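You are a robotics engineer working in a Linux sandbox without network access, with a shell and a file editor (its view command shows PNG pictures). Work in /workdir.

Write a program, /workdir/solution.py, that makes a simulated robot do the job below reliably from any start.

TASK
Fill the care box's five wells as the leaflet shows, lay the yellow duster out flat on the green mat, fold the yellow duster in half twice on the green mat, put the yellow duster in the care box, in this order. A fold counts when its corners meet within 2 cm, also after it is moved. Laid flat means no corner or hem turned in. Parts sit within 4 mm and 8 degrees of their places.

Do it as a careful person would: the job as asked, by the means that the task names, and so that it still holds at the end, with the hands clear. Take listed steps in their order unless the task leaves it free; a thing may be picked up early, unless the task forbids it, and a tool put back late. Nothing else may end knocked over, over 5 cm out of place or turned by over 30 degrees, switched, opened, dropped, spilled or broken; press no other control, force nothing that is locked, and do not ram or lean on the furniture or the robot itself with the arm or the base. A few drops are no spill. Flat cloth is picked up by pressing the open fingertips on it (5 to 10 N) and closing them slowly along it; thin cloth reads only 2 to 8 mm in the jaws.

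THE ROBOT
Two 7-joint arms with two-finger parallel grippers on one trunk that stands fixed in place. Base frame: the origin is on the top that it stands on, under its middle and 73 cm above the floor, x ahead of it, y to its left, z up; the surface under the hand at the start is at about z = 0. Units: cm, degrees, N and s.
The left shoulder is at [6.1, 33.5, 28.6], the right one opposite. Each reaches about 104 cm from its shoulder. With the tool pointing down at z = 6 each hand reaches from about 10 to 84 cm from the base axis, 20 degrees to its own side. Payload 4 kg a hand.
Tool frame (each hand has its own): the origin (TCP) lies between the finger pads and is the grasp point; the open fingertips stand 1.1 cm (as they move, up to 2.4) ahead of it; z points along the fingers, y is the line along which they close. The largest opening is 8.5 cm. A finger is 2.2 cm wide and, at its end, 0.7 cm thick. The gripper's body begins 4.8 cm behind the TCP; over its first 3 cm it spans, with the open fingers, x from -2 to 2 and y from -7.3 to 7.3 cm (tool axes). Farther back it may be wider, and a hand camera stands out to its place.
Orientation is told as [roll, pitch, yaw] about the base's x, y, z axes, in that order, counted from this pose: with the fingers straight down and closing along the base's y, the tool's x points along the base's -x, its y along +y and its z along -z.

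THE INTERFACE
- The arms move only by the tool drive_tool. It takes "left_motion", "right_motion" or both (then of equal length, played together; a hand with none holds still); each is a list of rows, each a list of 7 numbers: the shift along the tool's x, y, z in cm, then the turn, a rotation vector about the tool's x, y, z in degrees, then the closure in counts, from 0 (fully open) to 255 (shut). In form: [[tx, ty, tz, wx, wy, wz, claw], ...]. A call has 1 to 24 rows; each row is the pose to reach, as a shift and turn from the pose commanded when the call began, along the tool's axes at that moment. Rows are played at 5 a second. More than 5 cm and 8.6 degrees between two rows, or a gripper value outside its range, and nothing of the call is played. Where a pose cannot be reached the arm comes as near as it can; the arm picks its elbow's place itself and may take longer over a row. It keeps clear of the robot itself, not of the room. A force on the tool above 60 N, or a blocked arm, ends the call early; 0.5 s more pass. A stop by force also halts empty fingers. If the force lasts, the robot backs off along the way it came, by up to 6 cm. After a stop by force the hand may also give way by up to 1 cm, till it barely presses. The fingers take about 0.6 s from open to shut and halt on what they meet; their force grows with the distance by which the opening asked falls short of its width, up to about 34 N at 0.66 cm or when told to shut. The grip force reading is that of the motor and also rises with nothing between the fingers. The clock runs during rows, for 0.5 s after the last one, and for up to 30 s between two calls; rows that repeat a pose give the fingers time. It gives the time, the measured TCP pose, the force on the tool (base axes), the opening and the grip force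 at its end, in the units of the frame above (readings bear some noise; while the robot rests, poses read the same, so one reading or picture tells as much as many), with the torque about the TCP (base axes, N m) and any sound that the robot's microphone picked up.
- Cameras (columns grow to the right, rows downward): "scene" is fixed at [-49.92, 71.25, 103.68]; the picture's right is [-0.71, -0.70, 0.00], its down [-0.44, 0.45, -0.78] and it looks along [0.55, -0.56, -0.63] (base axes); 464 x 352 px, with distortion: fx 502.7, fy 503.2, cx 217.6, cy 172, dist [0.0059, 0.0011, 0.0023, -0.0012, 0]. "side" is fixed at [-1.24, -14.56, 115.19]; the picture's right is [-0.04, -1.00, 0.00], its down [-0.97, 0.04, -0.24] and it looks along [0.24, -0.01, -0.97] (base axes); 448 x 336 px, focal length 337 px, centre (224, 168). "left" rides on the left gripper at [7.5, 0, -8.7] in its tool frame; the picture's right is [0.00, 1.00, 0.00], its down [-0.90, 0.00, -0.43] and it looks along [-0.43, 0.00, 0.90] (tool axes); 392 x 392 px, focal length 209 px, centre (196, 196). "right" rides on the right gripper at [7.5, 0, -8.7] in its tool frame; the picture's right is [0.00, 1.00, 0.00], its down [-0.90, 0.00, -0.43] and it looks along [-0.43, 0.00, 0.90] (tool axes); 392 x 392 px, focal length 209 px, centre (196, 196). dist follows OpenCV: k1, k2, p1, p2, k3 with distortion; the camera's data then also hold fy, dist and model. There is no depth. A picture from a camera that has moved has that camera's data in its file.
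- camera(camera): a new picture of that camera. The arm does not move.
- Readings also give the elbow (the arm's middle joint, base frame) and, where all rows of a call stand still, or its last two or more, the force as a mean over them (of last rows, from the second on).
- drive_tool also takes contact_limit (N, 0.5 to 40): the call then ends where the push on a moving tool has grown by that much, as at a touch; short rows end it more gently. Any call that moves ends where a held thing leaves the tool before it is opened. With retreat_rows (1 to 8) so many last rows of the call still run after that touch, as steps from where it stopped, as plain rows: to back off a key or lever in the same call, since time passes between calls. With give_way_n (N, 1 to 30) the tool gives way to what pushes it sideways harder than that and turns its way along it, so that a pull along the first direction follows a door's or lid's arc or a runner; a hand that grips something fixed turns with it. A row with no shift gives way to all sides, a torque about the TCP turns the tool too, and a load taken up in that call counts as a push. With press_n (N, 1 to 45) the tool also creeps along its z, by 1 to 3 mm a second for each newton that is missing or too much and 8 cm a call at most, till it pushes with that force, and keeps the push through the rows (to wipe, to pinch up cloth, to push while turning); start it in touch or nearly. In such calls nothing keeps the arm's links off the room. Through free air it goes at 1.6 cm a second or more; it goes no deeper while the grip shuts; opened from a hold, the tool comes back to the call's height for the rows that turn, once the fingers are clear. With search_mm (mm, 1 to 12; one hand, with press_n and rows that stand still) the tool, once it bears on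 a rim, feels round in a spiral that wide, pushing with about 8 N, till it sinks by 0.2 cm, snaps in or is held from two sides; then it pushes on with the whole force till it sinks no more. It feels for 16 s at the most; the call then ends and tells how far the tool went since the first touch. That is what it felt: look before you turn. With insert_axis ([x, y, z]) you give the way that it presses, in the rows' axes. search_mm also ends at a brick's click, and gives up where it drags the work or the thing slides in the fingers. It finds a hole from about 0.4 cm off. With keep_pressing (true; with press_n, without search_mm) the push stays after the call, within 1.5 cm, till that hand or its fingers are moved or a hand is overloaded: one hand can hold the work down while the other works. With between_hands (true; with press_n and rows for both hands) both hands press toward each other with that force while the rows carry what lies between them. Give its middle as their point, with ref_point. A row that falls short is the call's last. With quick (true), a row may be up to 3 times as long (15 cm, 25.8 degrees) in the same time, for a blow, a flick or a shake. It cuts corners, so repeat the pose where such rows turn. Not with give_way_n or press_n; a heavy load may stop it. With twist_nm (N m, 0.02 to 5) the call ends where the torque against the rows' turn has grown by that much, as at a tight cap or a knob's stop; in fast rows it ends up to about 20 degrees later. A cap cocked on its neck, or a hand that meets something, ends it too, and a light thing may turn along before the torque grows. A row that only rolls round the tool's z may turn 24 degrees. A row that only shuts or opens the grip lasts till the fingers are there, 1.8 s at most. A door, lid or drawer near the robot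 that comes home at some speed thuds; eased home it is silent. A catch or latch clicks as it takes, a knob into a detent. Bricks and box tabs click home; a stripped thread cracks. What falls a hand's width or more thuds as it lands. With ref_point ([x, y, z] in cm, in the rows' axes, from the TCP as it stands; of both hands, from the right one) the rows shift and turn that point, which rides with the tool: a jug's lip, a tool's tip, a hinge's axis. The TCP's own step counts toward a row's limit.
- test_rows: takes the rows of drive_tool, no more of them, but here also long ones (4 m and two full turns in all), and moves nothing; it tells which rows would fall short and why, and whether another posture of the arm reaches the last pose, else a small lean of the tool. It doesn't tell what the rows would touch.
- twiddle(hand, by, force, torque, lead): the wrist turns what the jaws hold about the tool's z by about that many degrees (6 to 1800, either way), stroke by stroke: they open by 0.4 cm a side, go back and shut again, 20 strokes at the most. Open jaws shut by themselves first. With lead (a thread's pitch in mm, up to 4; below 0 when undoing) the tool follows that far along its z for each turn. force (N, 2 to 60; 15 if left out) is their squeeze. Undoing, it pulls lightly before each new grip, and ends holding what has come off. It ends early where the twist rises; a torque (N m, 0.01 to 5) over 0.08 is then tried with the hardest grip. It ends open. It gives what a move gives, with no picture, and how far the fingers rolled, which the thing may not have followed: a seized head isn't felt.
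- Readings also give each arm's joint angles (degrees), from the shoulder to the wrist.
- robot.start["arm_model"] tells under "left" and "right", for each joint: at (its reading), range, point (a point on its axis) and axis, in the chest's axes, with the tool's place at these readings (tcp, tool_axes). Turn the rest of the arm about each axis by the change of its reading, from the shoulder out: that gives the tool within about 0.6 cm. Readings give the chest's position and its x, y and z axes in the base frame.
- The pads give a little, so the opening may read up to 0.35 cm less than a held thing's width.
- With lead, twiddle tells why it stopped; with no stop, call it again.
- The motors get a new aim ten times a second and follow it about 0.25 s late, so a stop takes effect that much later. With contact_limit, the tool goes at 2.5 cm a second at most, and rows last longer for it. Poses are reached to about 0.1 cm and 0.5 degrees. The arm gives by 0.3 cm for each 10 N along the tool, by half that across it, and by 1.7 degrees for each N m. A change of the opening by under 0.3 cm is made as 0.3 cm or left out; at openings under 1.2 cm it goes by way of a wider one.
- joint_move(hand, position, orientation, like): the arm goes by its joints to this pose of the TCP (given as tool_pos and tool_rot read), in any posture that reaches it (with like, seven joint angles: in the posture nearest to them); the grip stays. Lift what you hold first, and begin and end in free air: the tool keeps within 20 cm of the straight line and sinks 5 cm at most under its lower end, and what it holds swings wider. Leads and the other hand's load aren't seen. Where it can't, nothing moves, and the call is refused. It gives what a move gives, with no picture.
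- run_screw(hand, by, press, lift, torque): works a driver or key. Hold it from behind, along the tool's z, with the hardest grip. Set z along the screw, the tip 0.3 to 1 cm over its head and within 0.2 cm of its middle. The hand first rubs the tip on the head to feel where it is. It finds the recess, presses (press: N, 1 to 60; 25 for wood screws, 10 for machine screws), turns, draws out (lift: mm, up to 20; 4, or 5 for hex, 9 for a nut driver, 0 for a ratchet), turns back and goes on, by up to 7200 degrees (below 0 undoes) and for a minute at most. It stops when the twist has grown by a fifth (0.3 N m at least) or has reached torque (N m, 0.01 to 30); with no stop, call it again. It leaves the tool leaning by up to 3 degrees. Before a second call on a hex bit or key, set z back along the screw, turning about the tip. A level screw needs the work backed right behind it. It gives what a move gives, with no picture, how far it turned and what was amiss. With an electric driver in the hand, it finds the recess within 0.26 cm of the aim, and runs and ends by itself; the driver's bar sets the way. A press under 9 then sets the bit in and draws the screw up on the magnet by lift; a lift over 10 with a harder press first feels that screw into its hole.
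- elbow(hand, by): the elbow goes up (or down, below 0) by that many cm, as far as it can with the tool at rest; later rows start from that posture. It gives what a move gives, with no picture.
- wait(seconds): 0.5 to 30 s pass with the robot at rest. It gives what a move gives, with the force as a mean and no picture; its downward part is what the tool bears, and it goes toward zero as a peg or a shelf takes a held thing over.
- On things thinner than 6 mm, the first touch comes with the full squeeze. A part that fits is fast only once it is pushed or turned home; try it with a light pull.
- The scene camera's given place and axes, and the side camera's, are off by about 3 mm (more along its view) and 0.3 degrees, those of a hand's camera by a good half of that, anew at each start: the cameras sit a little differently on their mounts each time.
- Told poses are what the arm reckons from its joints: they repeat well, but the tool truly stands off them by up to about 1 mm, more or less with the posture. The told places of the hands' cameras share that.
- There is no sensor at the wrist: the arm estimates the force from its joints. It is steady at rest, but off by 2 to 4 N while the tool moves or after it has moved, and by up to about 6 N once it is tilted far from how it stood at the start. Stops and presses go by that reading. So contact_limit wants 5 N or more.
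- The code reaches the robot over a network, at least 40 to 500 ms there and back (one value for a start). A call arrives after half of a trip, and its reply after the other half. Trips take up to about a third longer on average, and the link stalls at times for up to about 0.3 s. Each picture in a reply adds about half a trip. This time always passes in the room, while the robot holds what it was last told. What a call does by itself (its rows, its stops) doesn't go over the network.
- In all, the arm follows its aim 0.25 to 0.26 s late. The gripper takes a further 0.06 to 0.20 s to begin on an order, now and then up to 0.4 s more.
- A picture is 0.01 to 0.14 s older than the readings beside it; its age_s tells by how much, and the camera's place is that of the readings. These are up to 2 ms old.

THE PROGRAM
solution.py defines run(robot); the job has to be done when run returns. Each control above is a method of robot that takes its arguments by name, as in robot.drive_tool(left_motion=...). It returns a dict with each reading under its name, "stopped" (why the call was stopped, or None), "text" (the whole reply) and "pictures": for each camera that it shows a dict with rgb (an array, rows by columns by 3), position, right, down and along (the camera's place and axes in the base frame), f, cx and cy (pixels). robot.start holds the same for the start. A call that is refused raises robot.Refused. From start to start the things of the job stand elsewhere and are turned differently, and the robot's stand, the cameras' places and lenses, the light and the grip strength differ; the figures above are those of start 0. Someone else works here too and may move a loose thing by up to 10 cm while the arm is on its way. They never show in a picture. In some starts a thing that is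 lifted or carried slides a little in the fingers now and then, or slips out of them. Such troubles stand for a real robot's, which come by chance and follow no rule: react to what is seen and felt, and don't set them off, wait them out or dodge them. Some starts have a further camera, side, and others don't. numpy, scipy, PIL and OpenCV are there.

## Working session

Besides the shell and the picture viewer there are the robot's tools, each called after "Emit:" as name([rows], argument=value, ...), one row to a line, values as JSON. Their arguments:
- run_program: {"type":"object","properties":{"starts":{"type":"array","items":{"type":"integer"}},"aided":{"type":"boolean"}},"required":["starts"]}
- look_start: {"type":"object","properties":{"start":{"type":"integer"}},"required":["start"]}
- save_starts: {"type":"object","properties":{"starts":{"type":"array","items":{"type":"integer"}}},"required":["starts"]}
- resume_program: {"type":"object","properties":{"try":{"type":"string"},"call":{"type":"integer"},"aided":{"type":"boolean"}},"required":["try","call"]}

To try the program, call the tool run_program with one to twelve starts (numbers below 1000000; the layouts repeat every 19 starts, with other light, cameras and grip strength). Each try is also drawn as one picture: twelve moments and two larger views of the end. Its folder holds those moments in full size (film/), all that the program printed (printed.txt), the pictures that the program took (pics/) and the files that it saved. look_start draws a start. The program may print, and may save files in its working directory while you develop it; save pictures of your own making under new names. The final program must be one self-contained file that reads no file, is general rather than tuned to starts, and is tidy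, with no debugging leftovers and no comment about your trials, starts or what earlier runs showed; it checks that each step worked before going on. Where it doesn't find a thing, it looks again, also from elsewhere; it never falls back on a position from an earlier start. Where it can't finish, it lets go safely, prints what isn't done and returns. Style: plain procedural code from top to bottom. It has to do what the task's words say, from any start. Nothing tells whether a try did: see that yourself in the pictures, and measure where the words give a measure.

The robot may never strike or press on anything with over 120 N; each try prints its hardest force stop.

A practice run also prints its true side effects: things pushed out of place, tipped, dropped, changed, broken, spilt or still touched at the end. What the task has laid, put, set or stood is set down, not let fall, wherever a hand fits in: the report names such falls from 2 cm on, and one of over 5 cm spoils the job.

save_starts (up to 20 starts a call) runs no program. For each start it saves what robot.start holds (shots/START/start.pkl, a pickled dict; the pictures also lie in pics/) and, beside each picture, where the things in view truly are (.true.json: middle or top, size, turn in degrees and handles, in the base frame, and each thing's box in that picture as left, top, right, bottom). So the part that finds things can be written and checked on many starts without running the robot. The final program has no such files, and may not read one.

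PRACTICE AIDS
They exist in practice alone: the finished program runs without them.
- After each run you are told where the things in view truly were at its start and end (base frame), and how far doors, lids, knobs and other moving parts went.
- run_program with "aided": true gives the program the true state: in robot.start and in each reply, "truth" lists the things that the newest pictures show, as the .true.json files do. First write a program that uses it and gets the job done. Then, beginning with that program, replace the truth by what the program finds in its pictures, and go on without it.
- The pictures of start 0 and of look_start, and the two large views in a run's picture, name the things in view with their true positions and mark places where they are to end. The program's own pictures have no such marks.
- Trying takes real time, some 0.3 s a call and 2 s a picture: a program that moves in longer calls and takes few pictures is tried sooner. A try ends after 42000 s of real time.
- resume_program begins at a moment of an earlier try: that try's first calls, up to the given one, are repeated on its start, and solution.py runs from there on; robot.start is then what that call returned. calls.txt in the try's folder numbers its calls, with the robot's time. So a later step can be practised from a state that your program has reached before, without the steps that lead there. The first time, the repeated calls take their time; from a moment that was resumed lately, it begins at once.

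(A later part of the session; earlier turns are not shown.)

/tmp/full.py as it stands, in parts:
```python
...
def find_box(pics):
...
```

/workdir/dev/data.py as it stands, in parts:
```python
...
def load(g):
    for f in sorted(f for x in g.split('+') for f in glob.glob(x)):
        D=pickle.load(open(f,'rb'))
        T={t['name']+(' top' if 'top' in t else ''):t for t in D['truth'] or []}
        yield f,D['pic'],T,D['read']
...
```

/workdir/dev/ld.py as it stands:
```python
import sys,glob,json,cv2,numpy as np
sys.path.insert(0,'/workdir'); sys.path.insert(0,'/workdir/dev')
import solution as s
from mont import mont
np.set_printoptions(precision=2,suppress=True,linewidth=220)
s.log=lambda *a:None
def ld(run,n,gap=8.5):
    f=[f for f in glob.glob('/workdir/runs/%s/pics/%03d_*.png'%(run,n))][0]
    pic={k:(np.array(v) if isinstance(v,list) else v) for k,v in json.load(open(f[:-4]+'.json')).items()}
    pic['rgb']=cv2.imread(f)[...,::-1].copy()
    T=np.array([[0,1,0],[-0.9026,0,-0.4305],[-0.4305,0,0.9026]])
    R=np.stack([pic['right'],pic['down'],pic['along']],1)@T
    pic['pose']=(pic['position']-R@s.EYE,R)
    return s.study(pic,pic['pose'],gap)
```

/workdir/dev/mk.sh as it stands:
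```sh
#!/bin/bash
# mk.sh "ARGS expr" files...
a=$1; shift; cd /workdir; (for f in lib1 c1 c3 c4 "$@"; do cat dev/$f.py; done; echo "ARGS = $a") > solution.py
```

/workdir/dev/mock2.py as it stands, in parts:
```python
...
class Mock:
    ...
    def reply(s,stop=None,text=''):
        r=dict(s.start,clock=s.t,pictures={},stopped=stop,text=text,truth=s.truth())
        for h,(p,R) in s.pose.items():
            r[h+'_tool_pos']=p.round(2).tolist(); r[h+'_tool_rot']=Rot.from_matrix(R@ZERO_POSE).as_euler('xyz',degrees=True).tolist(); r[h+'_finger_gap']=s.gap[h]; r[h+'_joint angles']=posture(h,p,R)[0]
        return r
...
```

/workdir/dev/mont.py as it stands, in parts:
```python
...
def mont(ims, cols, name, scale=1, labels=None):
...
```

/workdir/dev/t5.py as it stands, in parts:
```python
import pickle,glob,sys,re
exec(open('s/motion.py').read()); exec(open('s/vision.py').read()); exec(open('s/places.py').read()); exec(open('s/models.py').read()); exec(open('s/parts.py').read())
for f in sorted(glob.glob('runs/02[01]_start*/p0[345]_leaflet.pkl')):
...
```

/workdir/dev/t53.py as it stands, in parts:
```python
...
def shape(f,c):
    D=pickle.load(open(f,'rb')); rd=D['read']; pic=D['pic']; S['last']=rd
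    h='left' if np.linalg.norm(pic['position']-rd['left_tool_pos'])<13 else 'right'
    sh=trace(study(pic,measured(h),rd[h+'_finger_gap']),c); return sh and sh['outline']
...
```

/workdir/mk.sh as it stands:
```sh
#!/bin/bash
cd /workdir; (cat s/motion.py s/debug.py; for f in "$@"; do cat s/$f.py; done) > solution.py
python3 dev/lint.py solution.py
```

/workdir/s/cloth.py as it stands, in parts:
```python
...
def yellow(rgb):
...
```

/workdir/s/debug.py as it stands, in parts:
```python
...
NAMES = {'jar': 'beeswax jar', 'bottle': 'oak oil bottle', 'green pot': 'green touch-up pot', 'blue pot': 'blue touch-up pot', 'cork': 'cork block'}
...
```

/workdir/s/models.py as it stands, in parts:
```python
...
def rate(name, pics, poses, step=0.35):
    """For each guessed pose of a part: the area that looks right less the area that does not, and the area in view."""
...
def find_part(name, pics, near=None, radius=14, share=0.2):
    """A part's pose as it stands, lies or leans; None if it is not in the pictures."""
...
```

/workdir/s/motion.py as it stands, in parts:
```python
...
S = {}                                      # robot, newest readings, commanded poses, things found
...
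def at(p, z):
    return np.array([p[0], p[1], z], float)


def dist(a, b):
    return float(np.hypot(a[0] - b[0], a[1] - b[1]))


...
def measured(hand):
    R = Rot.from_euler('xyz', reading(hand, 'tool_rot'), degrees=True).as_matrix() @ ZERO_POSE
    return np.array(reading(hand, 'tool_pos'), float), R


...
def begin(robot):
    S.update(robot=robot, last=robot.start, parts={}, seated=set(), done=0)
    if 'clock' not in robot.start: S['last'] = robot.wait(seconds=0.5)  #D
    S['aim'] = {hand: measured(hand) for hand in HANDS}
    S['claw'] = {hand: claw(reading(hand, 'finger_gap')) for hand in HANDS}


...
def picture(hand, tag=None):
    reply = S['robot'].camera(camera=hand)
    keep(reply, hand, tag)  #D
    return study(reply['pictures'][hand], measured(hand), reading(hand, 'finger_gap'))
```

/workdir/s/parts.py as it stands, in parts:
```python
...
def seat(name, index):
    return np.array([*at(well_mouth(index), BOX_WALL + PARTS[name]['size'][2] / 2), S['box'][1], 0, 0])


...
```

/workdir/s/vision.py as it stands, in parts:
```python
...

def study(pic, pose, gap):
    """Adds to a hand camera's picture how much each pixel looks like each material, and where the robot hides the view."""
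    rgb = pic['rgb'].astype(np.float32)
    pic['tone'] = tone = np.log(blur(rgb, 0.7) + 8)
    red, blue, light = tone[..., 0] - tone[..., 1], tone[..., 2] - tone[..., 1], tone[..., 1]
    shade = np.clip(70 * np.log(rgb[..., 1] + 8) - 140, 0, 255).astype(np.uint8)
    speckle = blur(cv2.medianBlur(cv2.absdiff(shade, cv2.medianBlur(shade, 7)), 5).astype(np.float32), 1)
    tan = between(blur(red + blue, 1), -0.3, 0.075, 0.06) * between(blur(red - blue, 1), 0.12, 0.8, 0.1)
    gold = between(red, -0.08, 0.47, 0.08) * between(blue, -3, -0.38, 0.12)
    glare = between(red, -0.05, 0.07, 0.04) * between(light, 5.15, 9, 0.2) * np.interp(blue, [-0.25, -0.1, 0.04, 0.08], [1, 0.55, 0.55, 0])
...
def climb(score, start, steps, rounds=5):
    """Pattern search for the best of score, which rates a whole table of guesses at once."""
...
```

```bash
cd /workdir && python3 - <<'E'
def sub(f,a,b):
    t=open(f).read(); assert t.count(a)==1,(f,a,t.count(a)); open(f,'w').write(t.replace(a,b))
sub('s/vision.py','''def study(pic, pose, gap):
''','''def balanced(pic, hand):
    """A hand camera's picture without its colour cast, which the grey gripper at the foot of its first picture tells."""
    rows, columns = pic['rgb'].shape[:2]
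    grey = np.median(pic['rgb'][-rows // 7:, 3 * columns // 8:5 * columns // 8].reshape(-1, 3), axis=0) / [1.01, 1, 1.02] + 1
    gains = S['gains'].setdefault(hand, np.clip(grey[1] / grey, 0.85, 1.18))
    return dict(pic, rgb=np.minimum(pic['rgb'] * gains, 255 * gains.min()).astype(np.float32))


def study(pic, pose, gap):
''')
sub('s/motion.py',"return study(reply['pictures'][hand], measured","return study(balanced(reply['pictures'][hand], hand), measured")
sub('s/motion.py',"parts={}, seated=set(), done=0)","gains={}, parts={}, seated=set(), done=0)")
E
./mk.sh vision places models parts cloth fold main; cat > dev/t79.py <<'E'
from ld import *
import pickle,collections
out=collections.defaultdict(list); G=[]
for dd in sorted(glob.glob('/workdir/runs/04[56]_*')):
    s.S.update(gains={},parts={},seated=set())
    for f in sorted(glob.glob(dd+'/p*.pkl'),key=lambda f:int(f.split('/p')[-1].split('_')[0])):
        tag=f.split('/p')[-1].split('_',1)[1][:-4]
        if tag=='heap': break
        d=pickle.load(open(f,'rb')); s.S['last']=d['read']; T={t['name']+(' top' if 'top' in t else ''):t for t in d['truth']}
        hand=min(s.HANDS,key=lambda h:np.linalg.norm(s.measured(h)[0]-d['pic']['position']))
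        b=s.balanced(d['pic'],hand)
        if 'green mat top' in T: s.S['mat']=(s.at(T['green mat top']['top'],0),0.)
        if 'care box' in T: s.S['box']=(s.at(T['care box']['centre'],0),0.)
        if not tag.startswith(('survey','over','view')): continue
        P=[s.study(dict(p),s.measured(hand),8.5) for p in (d['pic'],b)]
        for name,full in s.NAMES.items():
            t=T.get(full)
            if not t or t['tilt']>3: continue
            pose=np.array([*t['centre'],t['yaw'] if name=='cork' else 0,0,0.])
            R=[]
            for pic in P:
                p,g=s.climb(lambda Q:s.rate(name,[pic],Q)[0],pose,[.2,.2,0,0,0,0],2); g,sn=s.rate(name,[pic],p[None]); R.append((g[0]/(sn[0]+1e-6),sn[0],s.dist(p,pose)))
            if R[0][1]>12: out[name].append([R[0][0],R[1][0],R[0][2],R[1][2]])
    G+=list(s.S['gains'].values())
print(np.percentile(G,[0,50,100],axis=0))
for n,A in out.items(): print(n,len(A),*np.percentile(A,[2,10,25,50],axis=0).T[:2],np.mean(A,axis=0)[2:])
r='068_start146'; s.S.update(gains={},mat=(np.array([34.5,18.5,0]),0.),box=(np.array([36,-18.5,0]),0.))
def lb(n):
    p=ld(r,n); return s.study(s.balanced(p,'left' if glob.glob('/workdir/runs/%s/pics/%03d_left.png'%(r,n)) else 'right'),p['pose'],8.5)
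lb(2);lb(3); print(s.S['gains'])
for ns in ((88,94),(88,94,98),(104,107),(121,127,133),(248,251),(248,251,257),(280,286),(280,286,293)):
    print(ns,s.find_part('bottle',[lb(n) for n in ns],share=0),np.round(s.S['fit'][:2],2))
E
cd dev; time python3 t79.py
```

```text
[[0.87 1.   0.91]
 [0.97 1.   1.02]
 [1.04 1.   1.09]]
jar 152 [0.21 0.59 0.7  0.81] [0.23 0.6  0.72 0.84] [0.23 0.22]
bottle 133 [0.27 0.46 0.55 0.71] [0.15 0.45 0.53 0.71] [0.24 0.25]
green pot 149 [-0.05  0.58  0.76  0.82] [0.03 0.71 0.82 0.87] [0.24 0.21]
blue pot 154 [-0.22  0.45  0.68  0.75] [-0.15  0.48  0.7   0.77] [0.25 0.26]
cork 168 [-0.12  0.2   0.35  0.47] [0.1  0.27 0.39 0.55] [0.63 0.58]
{'left': array([1.04, 1.  , 1.02]), 'right': array([1.14, 1.  , 0.93])}
(88, 94) [ 30.62 -10.01   3.8  145.    82.5    0.  ] [23.69  0.35]
(88, 94, 98) [ 30.66  -9.91   3.65 147.    80.     0.  ] [45.82  0.46]
(104, 107) [ 30.54 -10.12   3.35 147.    82.5    0.  ] [17.45  0.3 ]
(121, 127, 133) [ 30.69  -9.82   3.65 146.    77.5    0.  ] [57.56  0.57]
(248, 251) [28.75  7.44  1.85 16.   90.    0.  ] [7.83 0.13]
(248, 251, 257) [28.88  7.54  2.15 15.   90.    0.  ] [18.26  0.2 ]
(280, 286) [28.75  7.44  1.85 15.   90.    0.  ] [23.68  0.43]
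(280, 286, 293) [28.75  7.44  1.85 16.   90.    0.  ] [31.59  0.39]
real	0m24.107s
user	0m22.299s
sys	0m0.520s
```

```bash
cd /workdir && python3 - <<'E'
def sub(f,a,b):
    t=open(f).read(); assert t.count(a)==1,(f,a,t.count(a)); open(f,'w').write(t.replace(a,b))
sub('s/vision.py','/ [1.01, 1, 1.02] + 1','/ [1.04, 1, 1.01] + 1')
E
./mk.sh vision places models parts cloth fold main; cd dev; python3 t79.py | head -18 | cut -c1-100; cat > t80.py <<'E'
from ld import *
r='068_start145'; s.S.update(gains={},parts={},seated=set(),mat=(np.array([39.5,33.5,0]),0.),box=(np.array([41,-3.5,0]),0.))
def lb(n):
    p=ld(r,n); return s.study(s.balanced(p,'left' if glob.glob('/workdir/runs/%s/pics/%03d_left.png'%(r,n)) else 'right'),p['pose'],8.5)
lb(2);lb(3)
for n in (306,519,812):
    pic=lb(n); s.S['box']=s.find_box([pic]); print(n,s.S['box'])
    for name,k in (('jar',1),('bottle',0),('green pot',2)): print(name,np.round(s.rate(name,[pic],s.seat(name,k)+np.outer([0,2.2],np.eye(6)[2])),1).ravel(),end=' ')
    print()
for ns in ((519,530),(519,533),(812,823,826)):
    print(ns,s.find_part('green pot',[lb(n) for n in ns]),s.S['fit'])
E
python3 t80.py
cat > t81.py <<'E'
from ld import *
ims=[];lab=[]
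for n in sys.argv[2:]:
    r='%s_start%s'%(sys.argv[1],n); k=0; row=[]
    for f in sorted(glob.glob('/workdir/runs/%s/pics/*_[lr]*.png'%r),key=lambda f:int(f.split('/')[-1].split('_')[0])):
        j=json.load(open(f[:-4]+'.json')); im=cv2.imread(f)[...,::-1].copy(); m=s.yellow(im.astype(np.float32))
        num=int(f.split('/')[-1].split('_')[0])
        if num>60 and m.sum()>3000 and (j['position'][2]>26 or 'right' in f and j['position'][2]<12):
            y,x=np.mean(np.nonzero(m),axis=1).astype(int); h=110 if j['position'][2]>26 else 190; p=np.pad(im,((200,200),(200,200),(0,0)))
            row.append((cv2.resize(p[y+200-h:y+200+h,x+200-h:x+200+h],(128,128),interpolation=cv2.INTER_AREA),'%s %d'%(n,num)))
    row+=[(np.zeros((128,128,3),np.uint8),'')]*(-len(row)%14); ims+=[a for a,b in row]; lab+=[b for a,b in row]
mont(ims,14,'/workdir/v/a.png',1,labels=lab)
E
python3 t81.py 068 135 139 140 142 144 136 137 138 141 143
```

```text
[[0.9  1.   0.9 ]
 [1.   1.   1.01]
 [1.07 1.   1.08]]
jar 152 [0.21 0.59 0.7  0.81] [0.19 0.57 0.72 0.81] [0.23 0.23]
bottle 133 [0.27 0.46 0.55 0.71] [0.22 0.45 0.56 0.72] [0.24 0.24]
green pot 149 [-0.05  0.58  0.76  0.82] [-0.08  0.61  0.76  0.83] [0.24 0.25]
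blue pot 154 [-0.22  0.45  0.68  0.75] [-0.19  0.45  0.69  0.75] [0.25 0.25]
cork 168 [-0.12  0.2   0.35  0.47] [0.11 0.26 0.36 0.49] [0.63 0.62]
{'left': array([1.07, 1.  , 1.01]), 'right': array([1.18, 1.  , 0.92])}
(88, 94) [ 30.77  -9.86   3.65 147.    80.     0.  ] [25.16  0.38]
(88, 94, 98) [ 30.75  -9.91   3.65 146.    80.     0.  ] [50.41  0.51]
(104, 107) [ 30.69 -10.12   2.9  146.    85.     0.  ] [19.78  0.34]
(121, 127, 133) [ 30.69  -9.82   3.65 145.    80.     0.  ] [58.14  0.57]
(248, 251) [28.75  7.44  1.85 16.   90.    0.  ] [11.55  0.19]
(248, 251, 257) [28.88  7.54  2.15 15.   90.    0.  ] [25.22  0.27]
(280, 286) [28.75  7.44  1.85 15.   90.    0.  ] [28.76  0.52]
(280, 286, 293) [28.75  7.44  1.85 16.   90.    0.  ] [36.78  0.45]
306 (array([40.75, -1.06,  0.  ]), -3.6375000000000015)
jar [23.9 19.1 26.4 31.3] bottle [ 9.6 -0.7 16.6 21.7] green pot [-4.3 -5.2 14.4 17.2] 
519 (array([40.83, -1.02,  0.  ]), -3.6650000000000005)
jar [24.3 19.7 26.4 31.2] bottle [ 9.3 -0.4 16.5 21.5] green pot [-4.3 -5.1 14.3 17.2] 
812 (array([40.84, -1.02,  0.  ]), -3.5525000000000015)
jar [23.9 19.6 26.3 31.1] bottle [ 8.9  0.1 16.4 21.4] green pot [-4.3 -5.1 14.3 17.1] 
(519, 530) [ 30.76  -2.02   4.1  264.    60.     0.  ] (np.float64(24.864792714678877), np.float64(0.6396850487385656), [11.9, 2.4, 3.0, 5.1, 10.3, 21.4])
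(519, 533) [ 31.    -2.31   4.7  252.    90.     0.  ] (np.float64(12.500010869508412), np.float64(0.6081993600231684), [7.5, 0.2, 1.2, 11.0, 10.5])
(812, 823, 826) [ 30.95  -1.85   4.1  260.    70.     0.  ] (np.float64(24.95095398981306), np.float64(0.5873233892240629), [11.4, 1.4, 2.7, 5.0, 14.5, 21.3])
```

View /workdir/v/a.png

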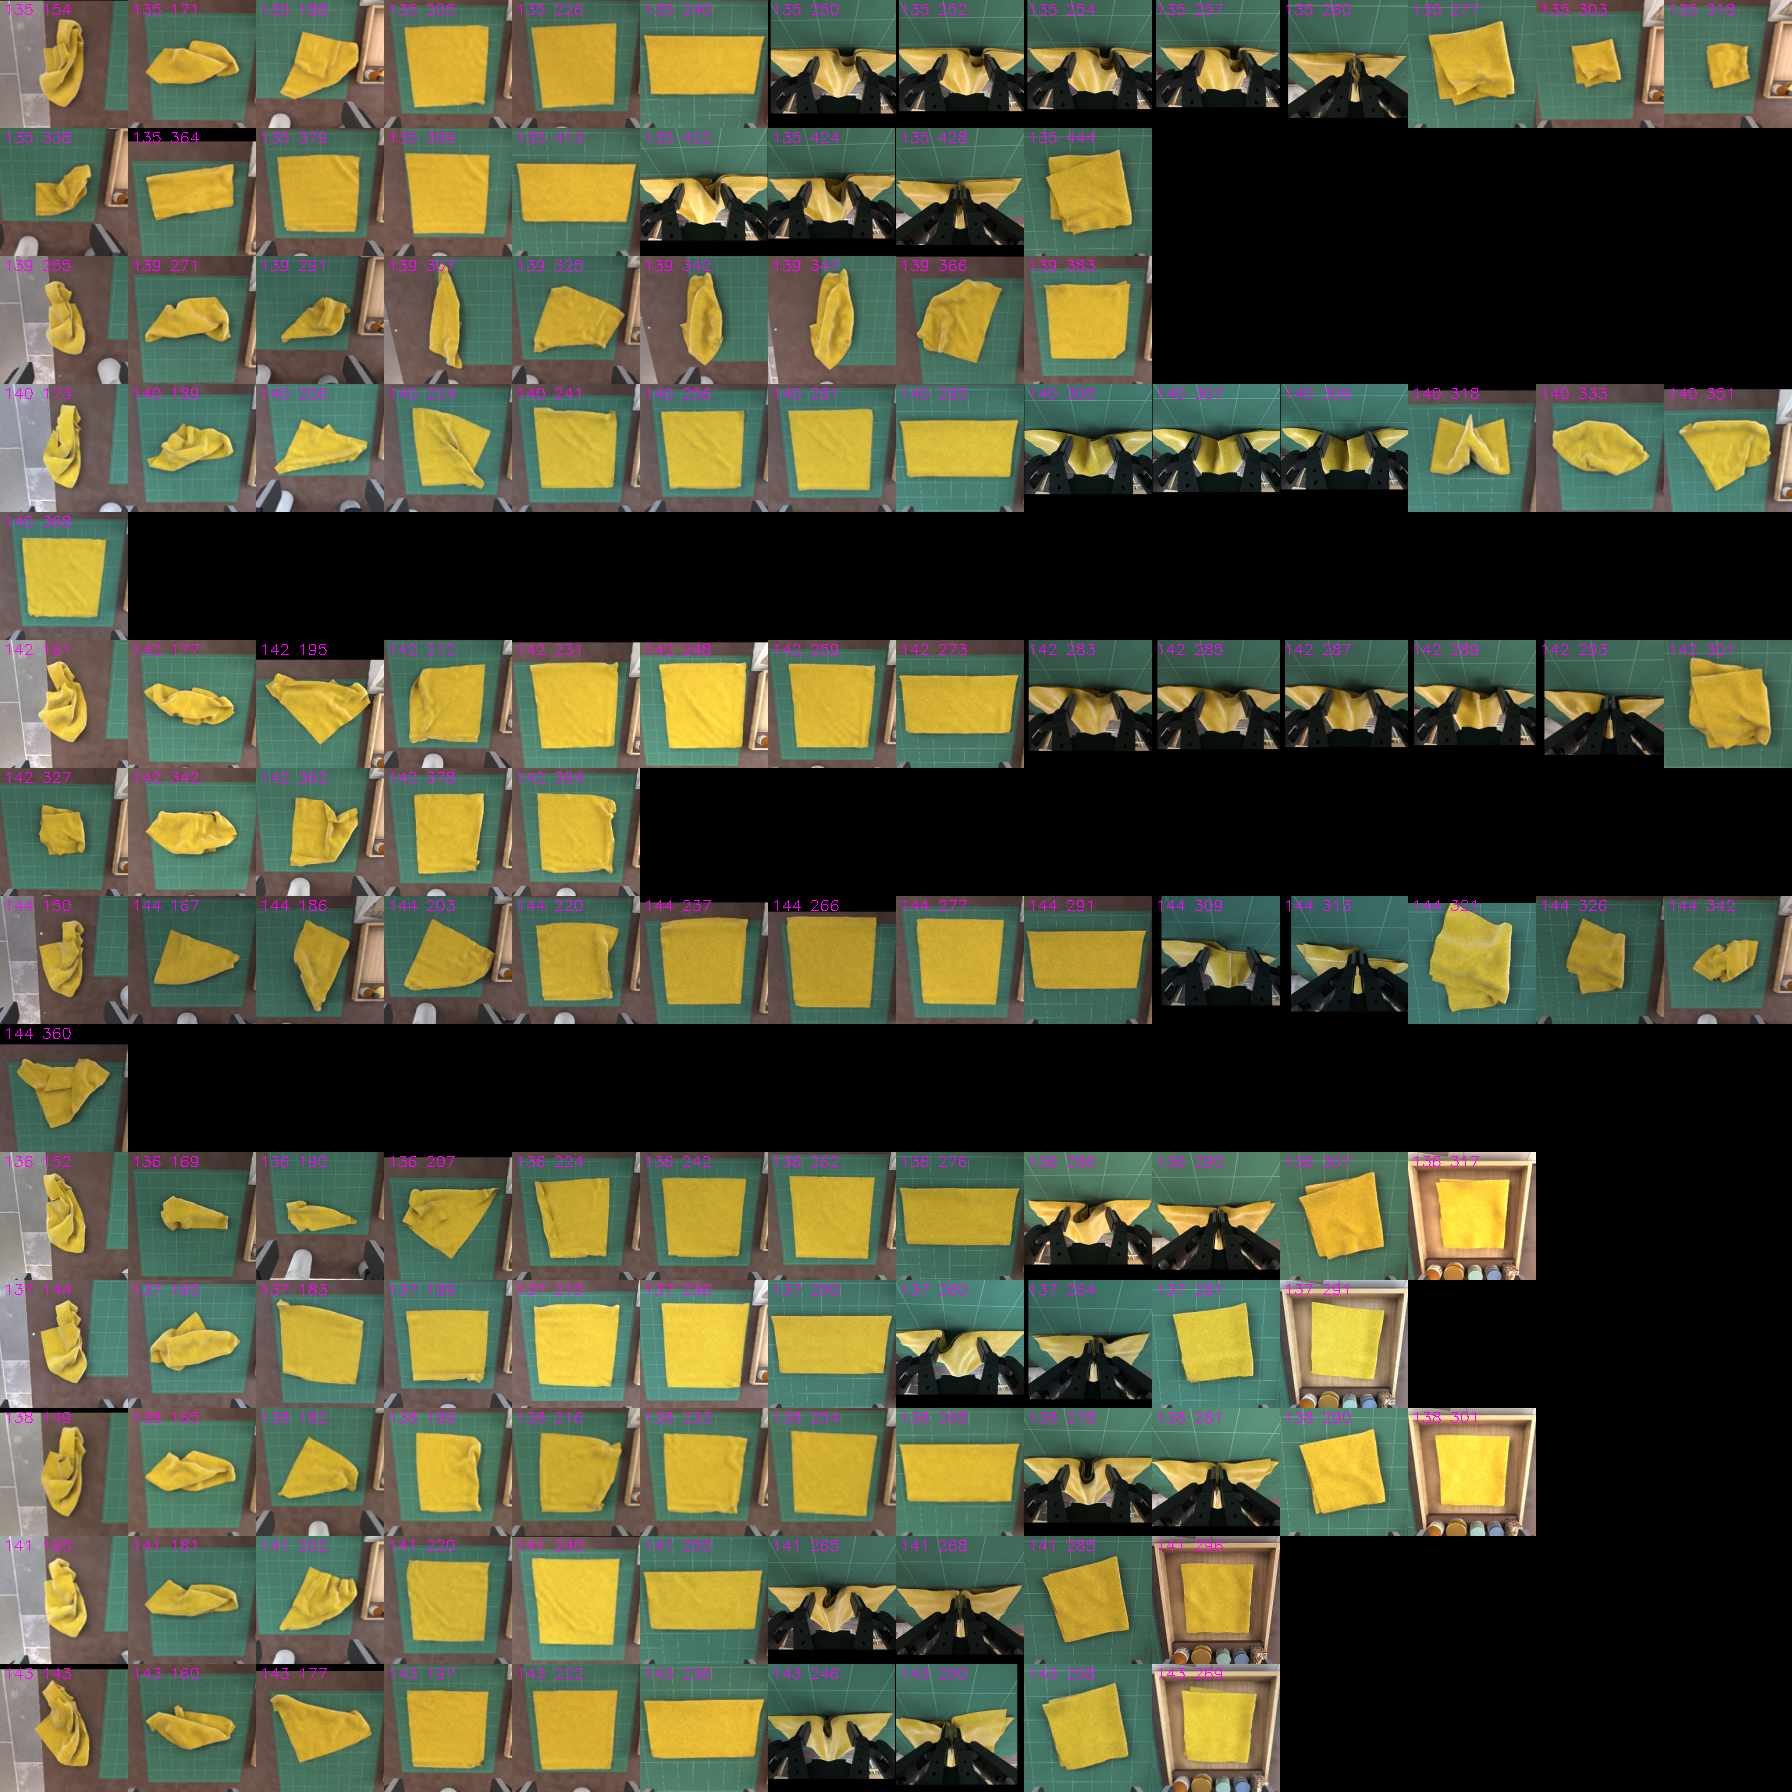

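```bash
cd /workdir; ls; ls s; wc -l s/*.py solution.py; cat mk.sh; cat dev/clean.py
```

```text
__pycache__
bak
dev
mk.sh
mk12.sh
mk14.sh
mk15.sh
mk4.sh
mk6.sh
pics
runs
s
s_old
shots
solution.py
start0
v
cloth.py
debug.py
fold.py
main.py
models.py
motion.py
parts.py
places.py
vision.py
x1.py
x10.py
x11.py
x12.py
x13.py
x14.py
x15.py
x2.py
x3.py
x4.py
x5.py
x6.py
x7.py
x8.py
x9.py
xe.py
xo.py
   635 s/cloth.py
    45 s/debug.py
   172 s/fold.py
    28 s/main.py
   177 s/models.py
   311 s/motion.py
   499 s/parts.py
   109 s/places.py
    98 s/vision.py
    88 s/x1.py
    54 s/x10.py
   120 s/x11.py
   119 s/x12.py
    29 s/x13.py
   184 s/x14.py
    10 s/x15.py
     7 s/x2.py
    14 s/x3.py
    71 s/x4.py
    56 s/x5.py
    41 s/x6.py
    12 s/x7.py
    30 s/x8.py
    19 s/x9.py
     6 s/xe.py
    21 s/xo.py
  2074 solution.py
  5029 total
#!/bin/bash
cd /workdir; (cat s/motion.py s/debug.py; for f in "$@"; do cat s/$f.py; done) > solution.py
python3 dev/lint.py solution.py
import re,sys
t=''.join(open('/workdir/s/%s.py'%f).read().rstrip('\n').lstrip('\n')+'\n\n\n' for f in 'motion vision places models parts cloth fold main'.split())
t=''.join(l for l in t.splitlines(True) if not l.rstrip().endswith('#D'))
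t=t.replace(" as e:",":")
t=re.sub(r", tag=('\w+'|tag|None)","",t)
t=re.sub(r"(picture\([^,()]+), ('\w+'|tag|'\w+' \+ name\[:3\])\)",r"\1)",t)
t=t.replace("def trail(outline, places, tag)","def trail(outline, places)").replace("], 'stow')","])")
t=re.sub(r"\n{4,}","\n\n\n",t).rstrip('\n')+'\n'
open('/workdir/solution.py','w').write(t)
```

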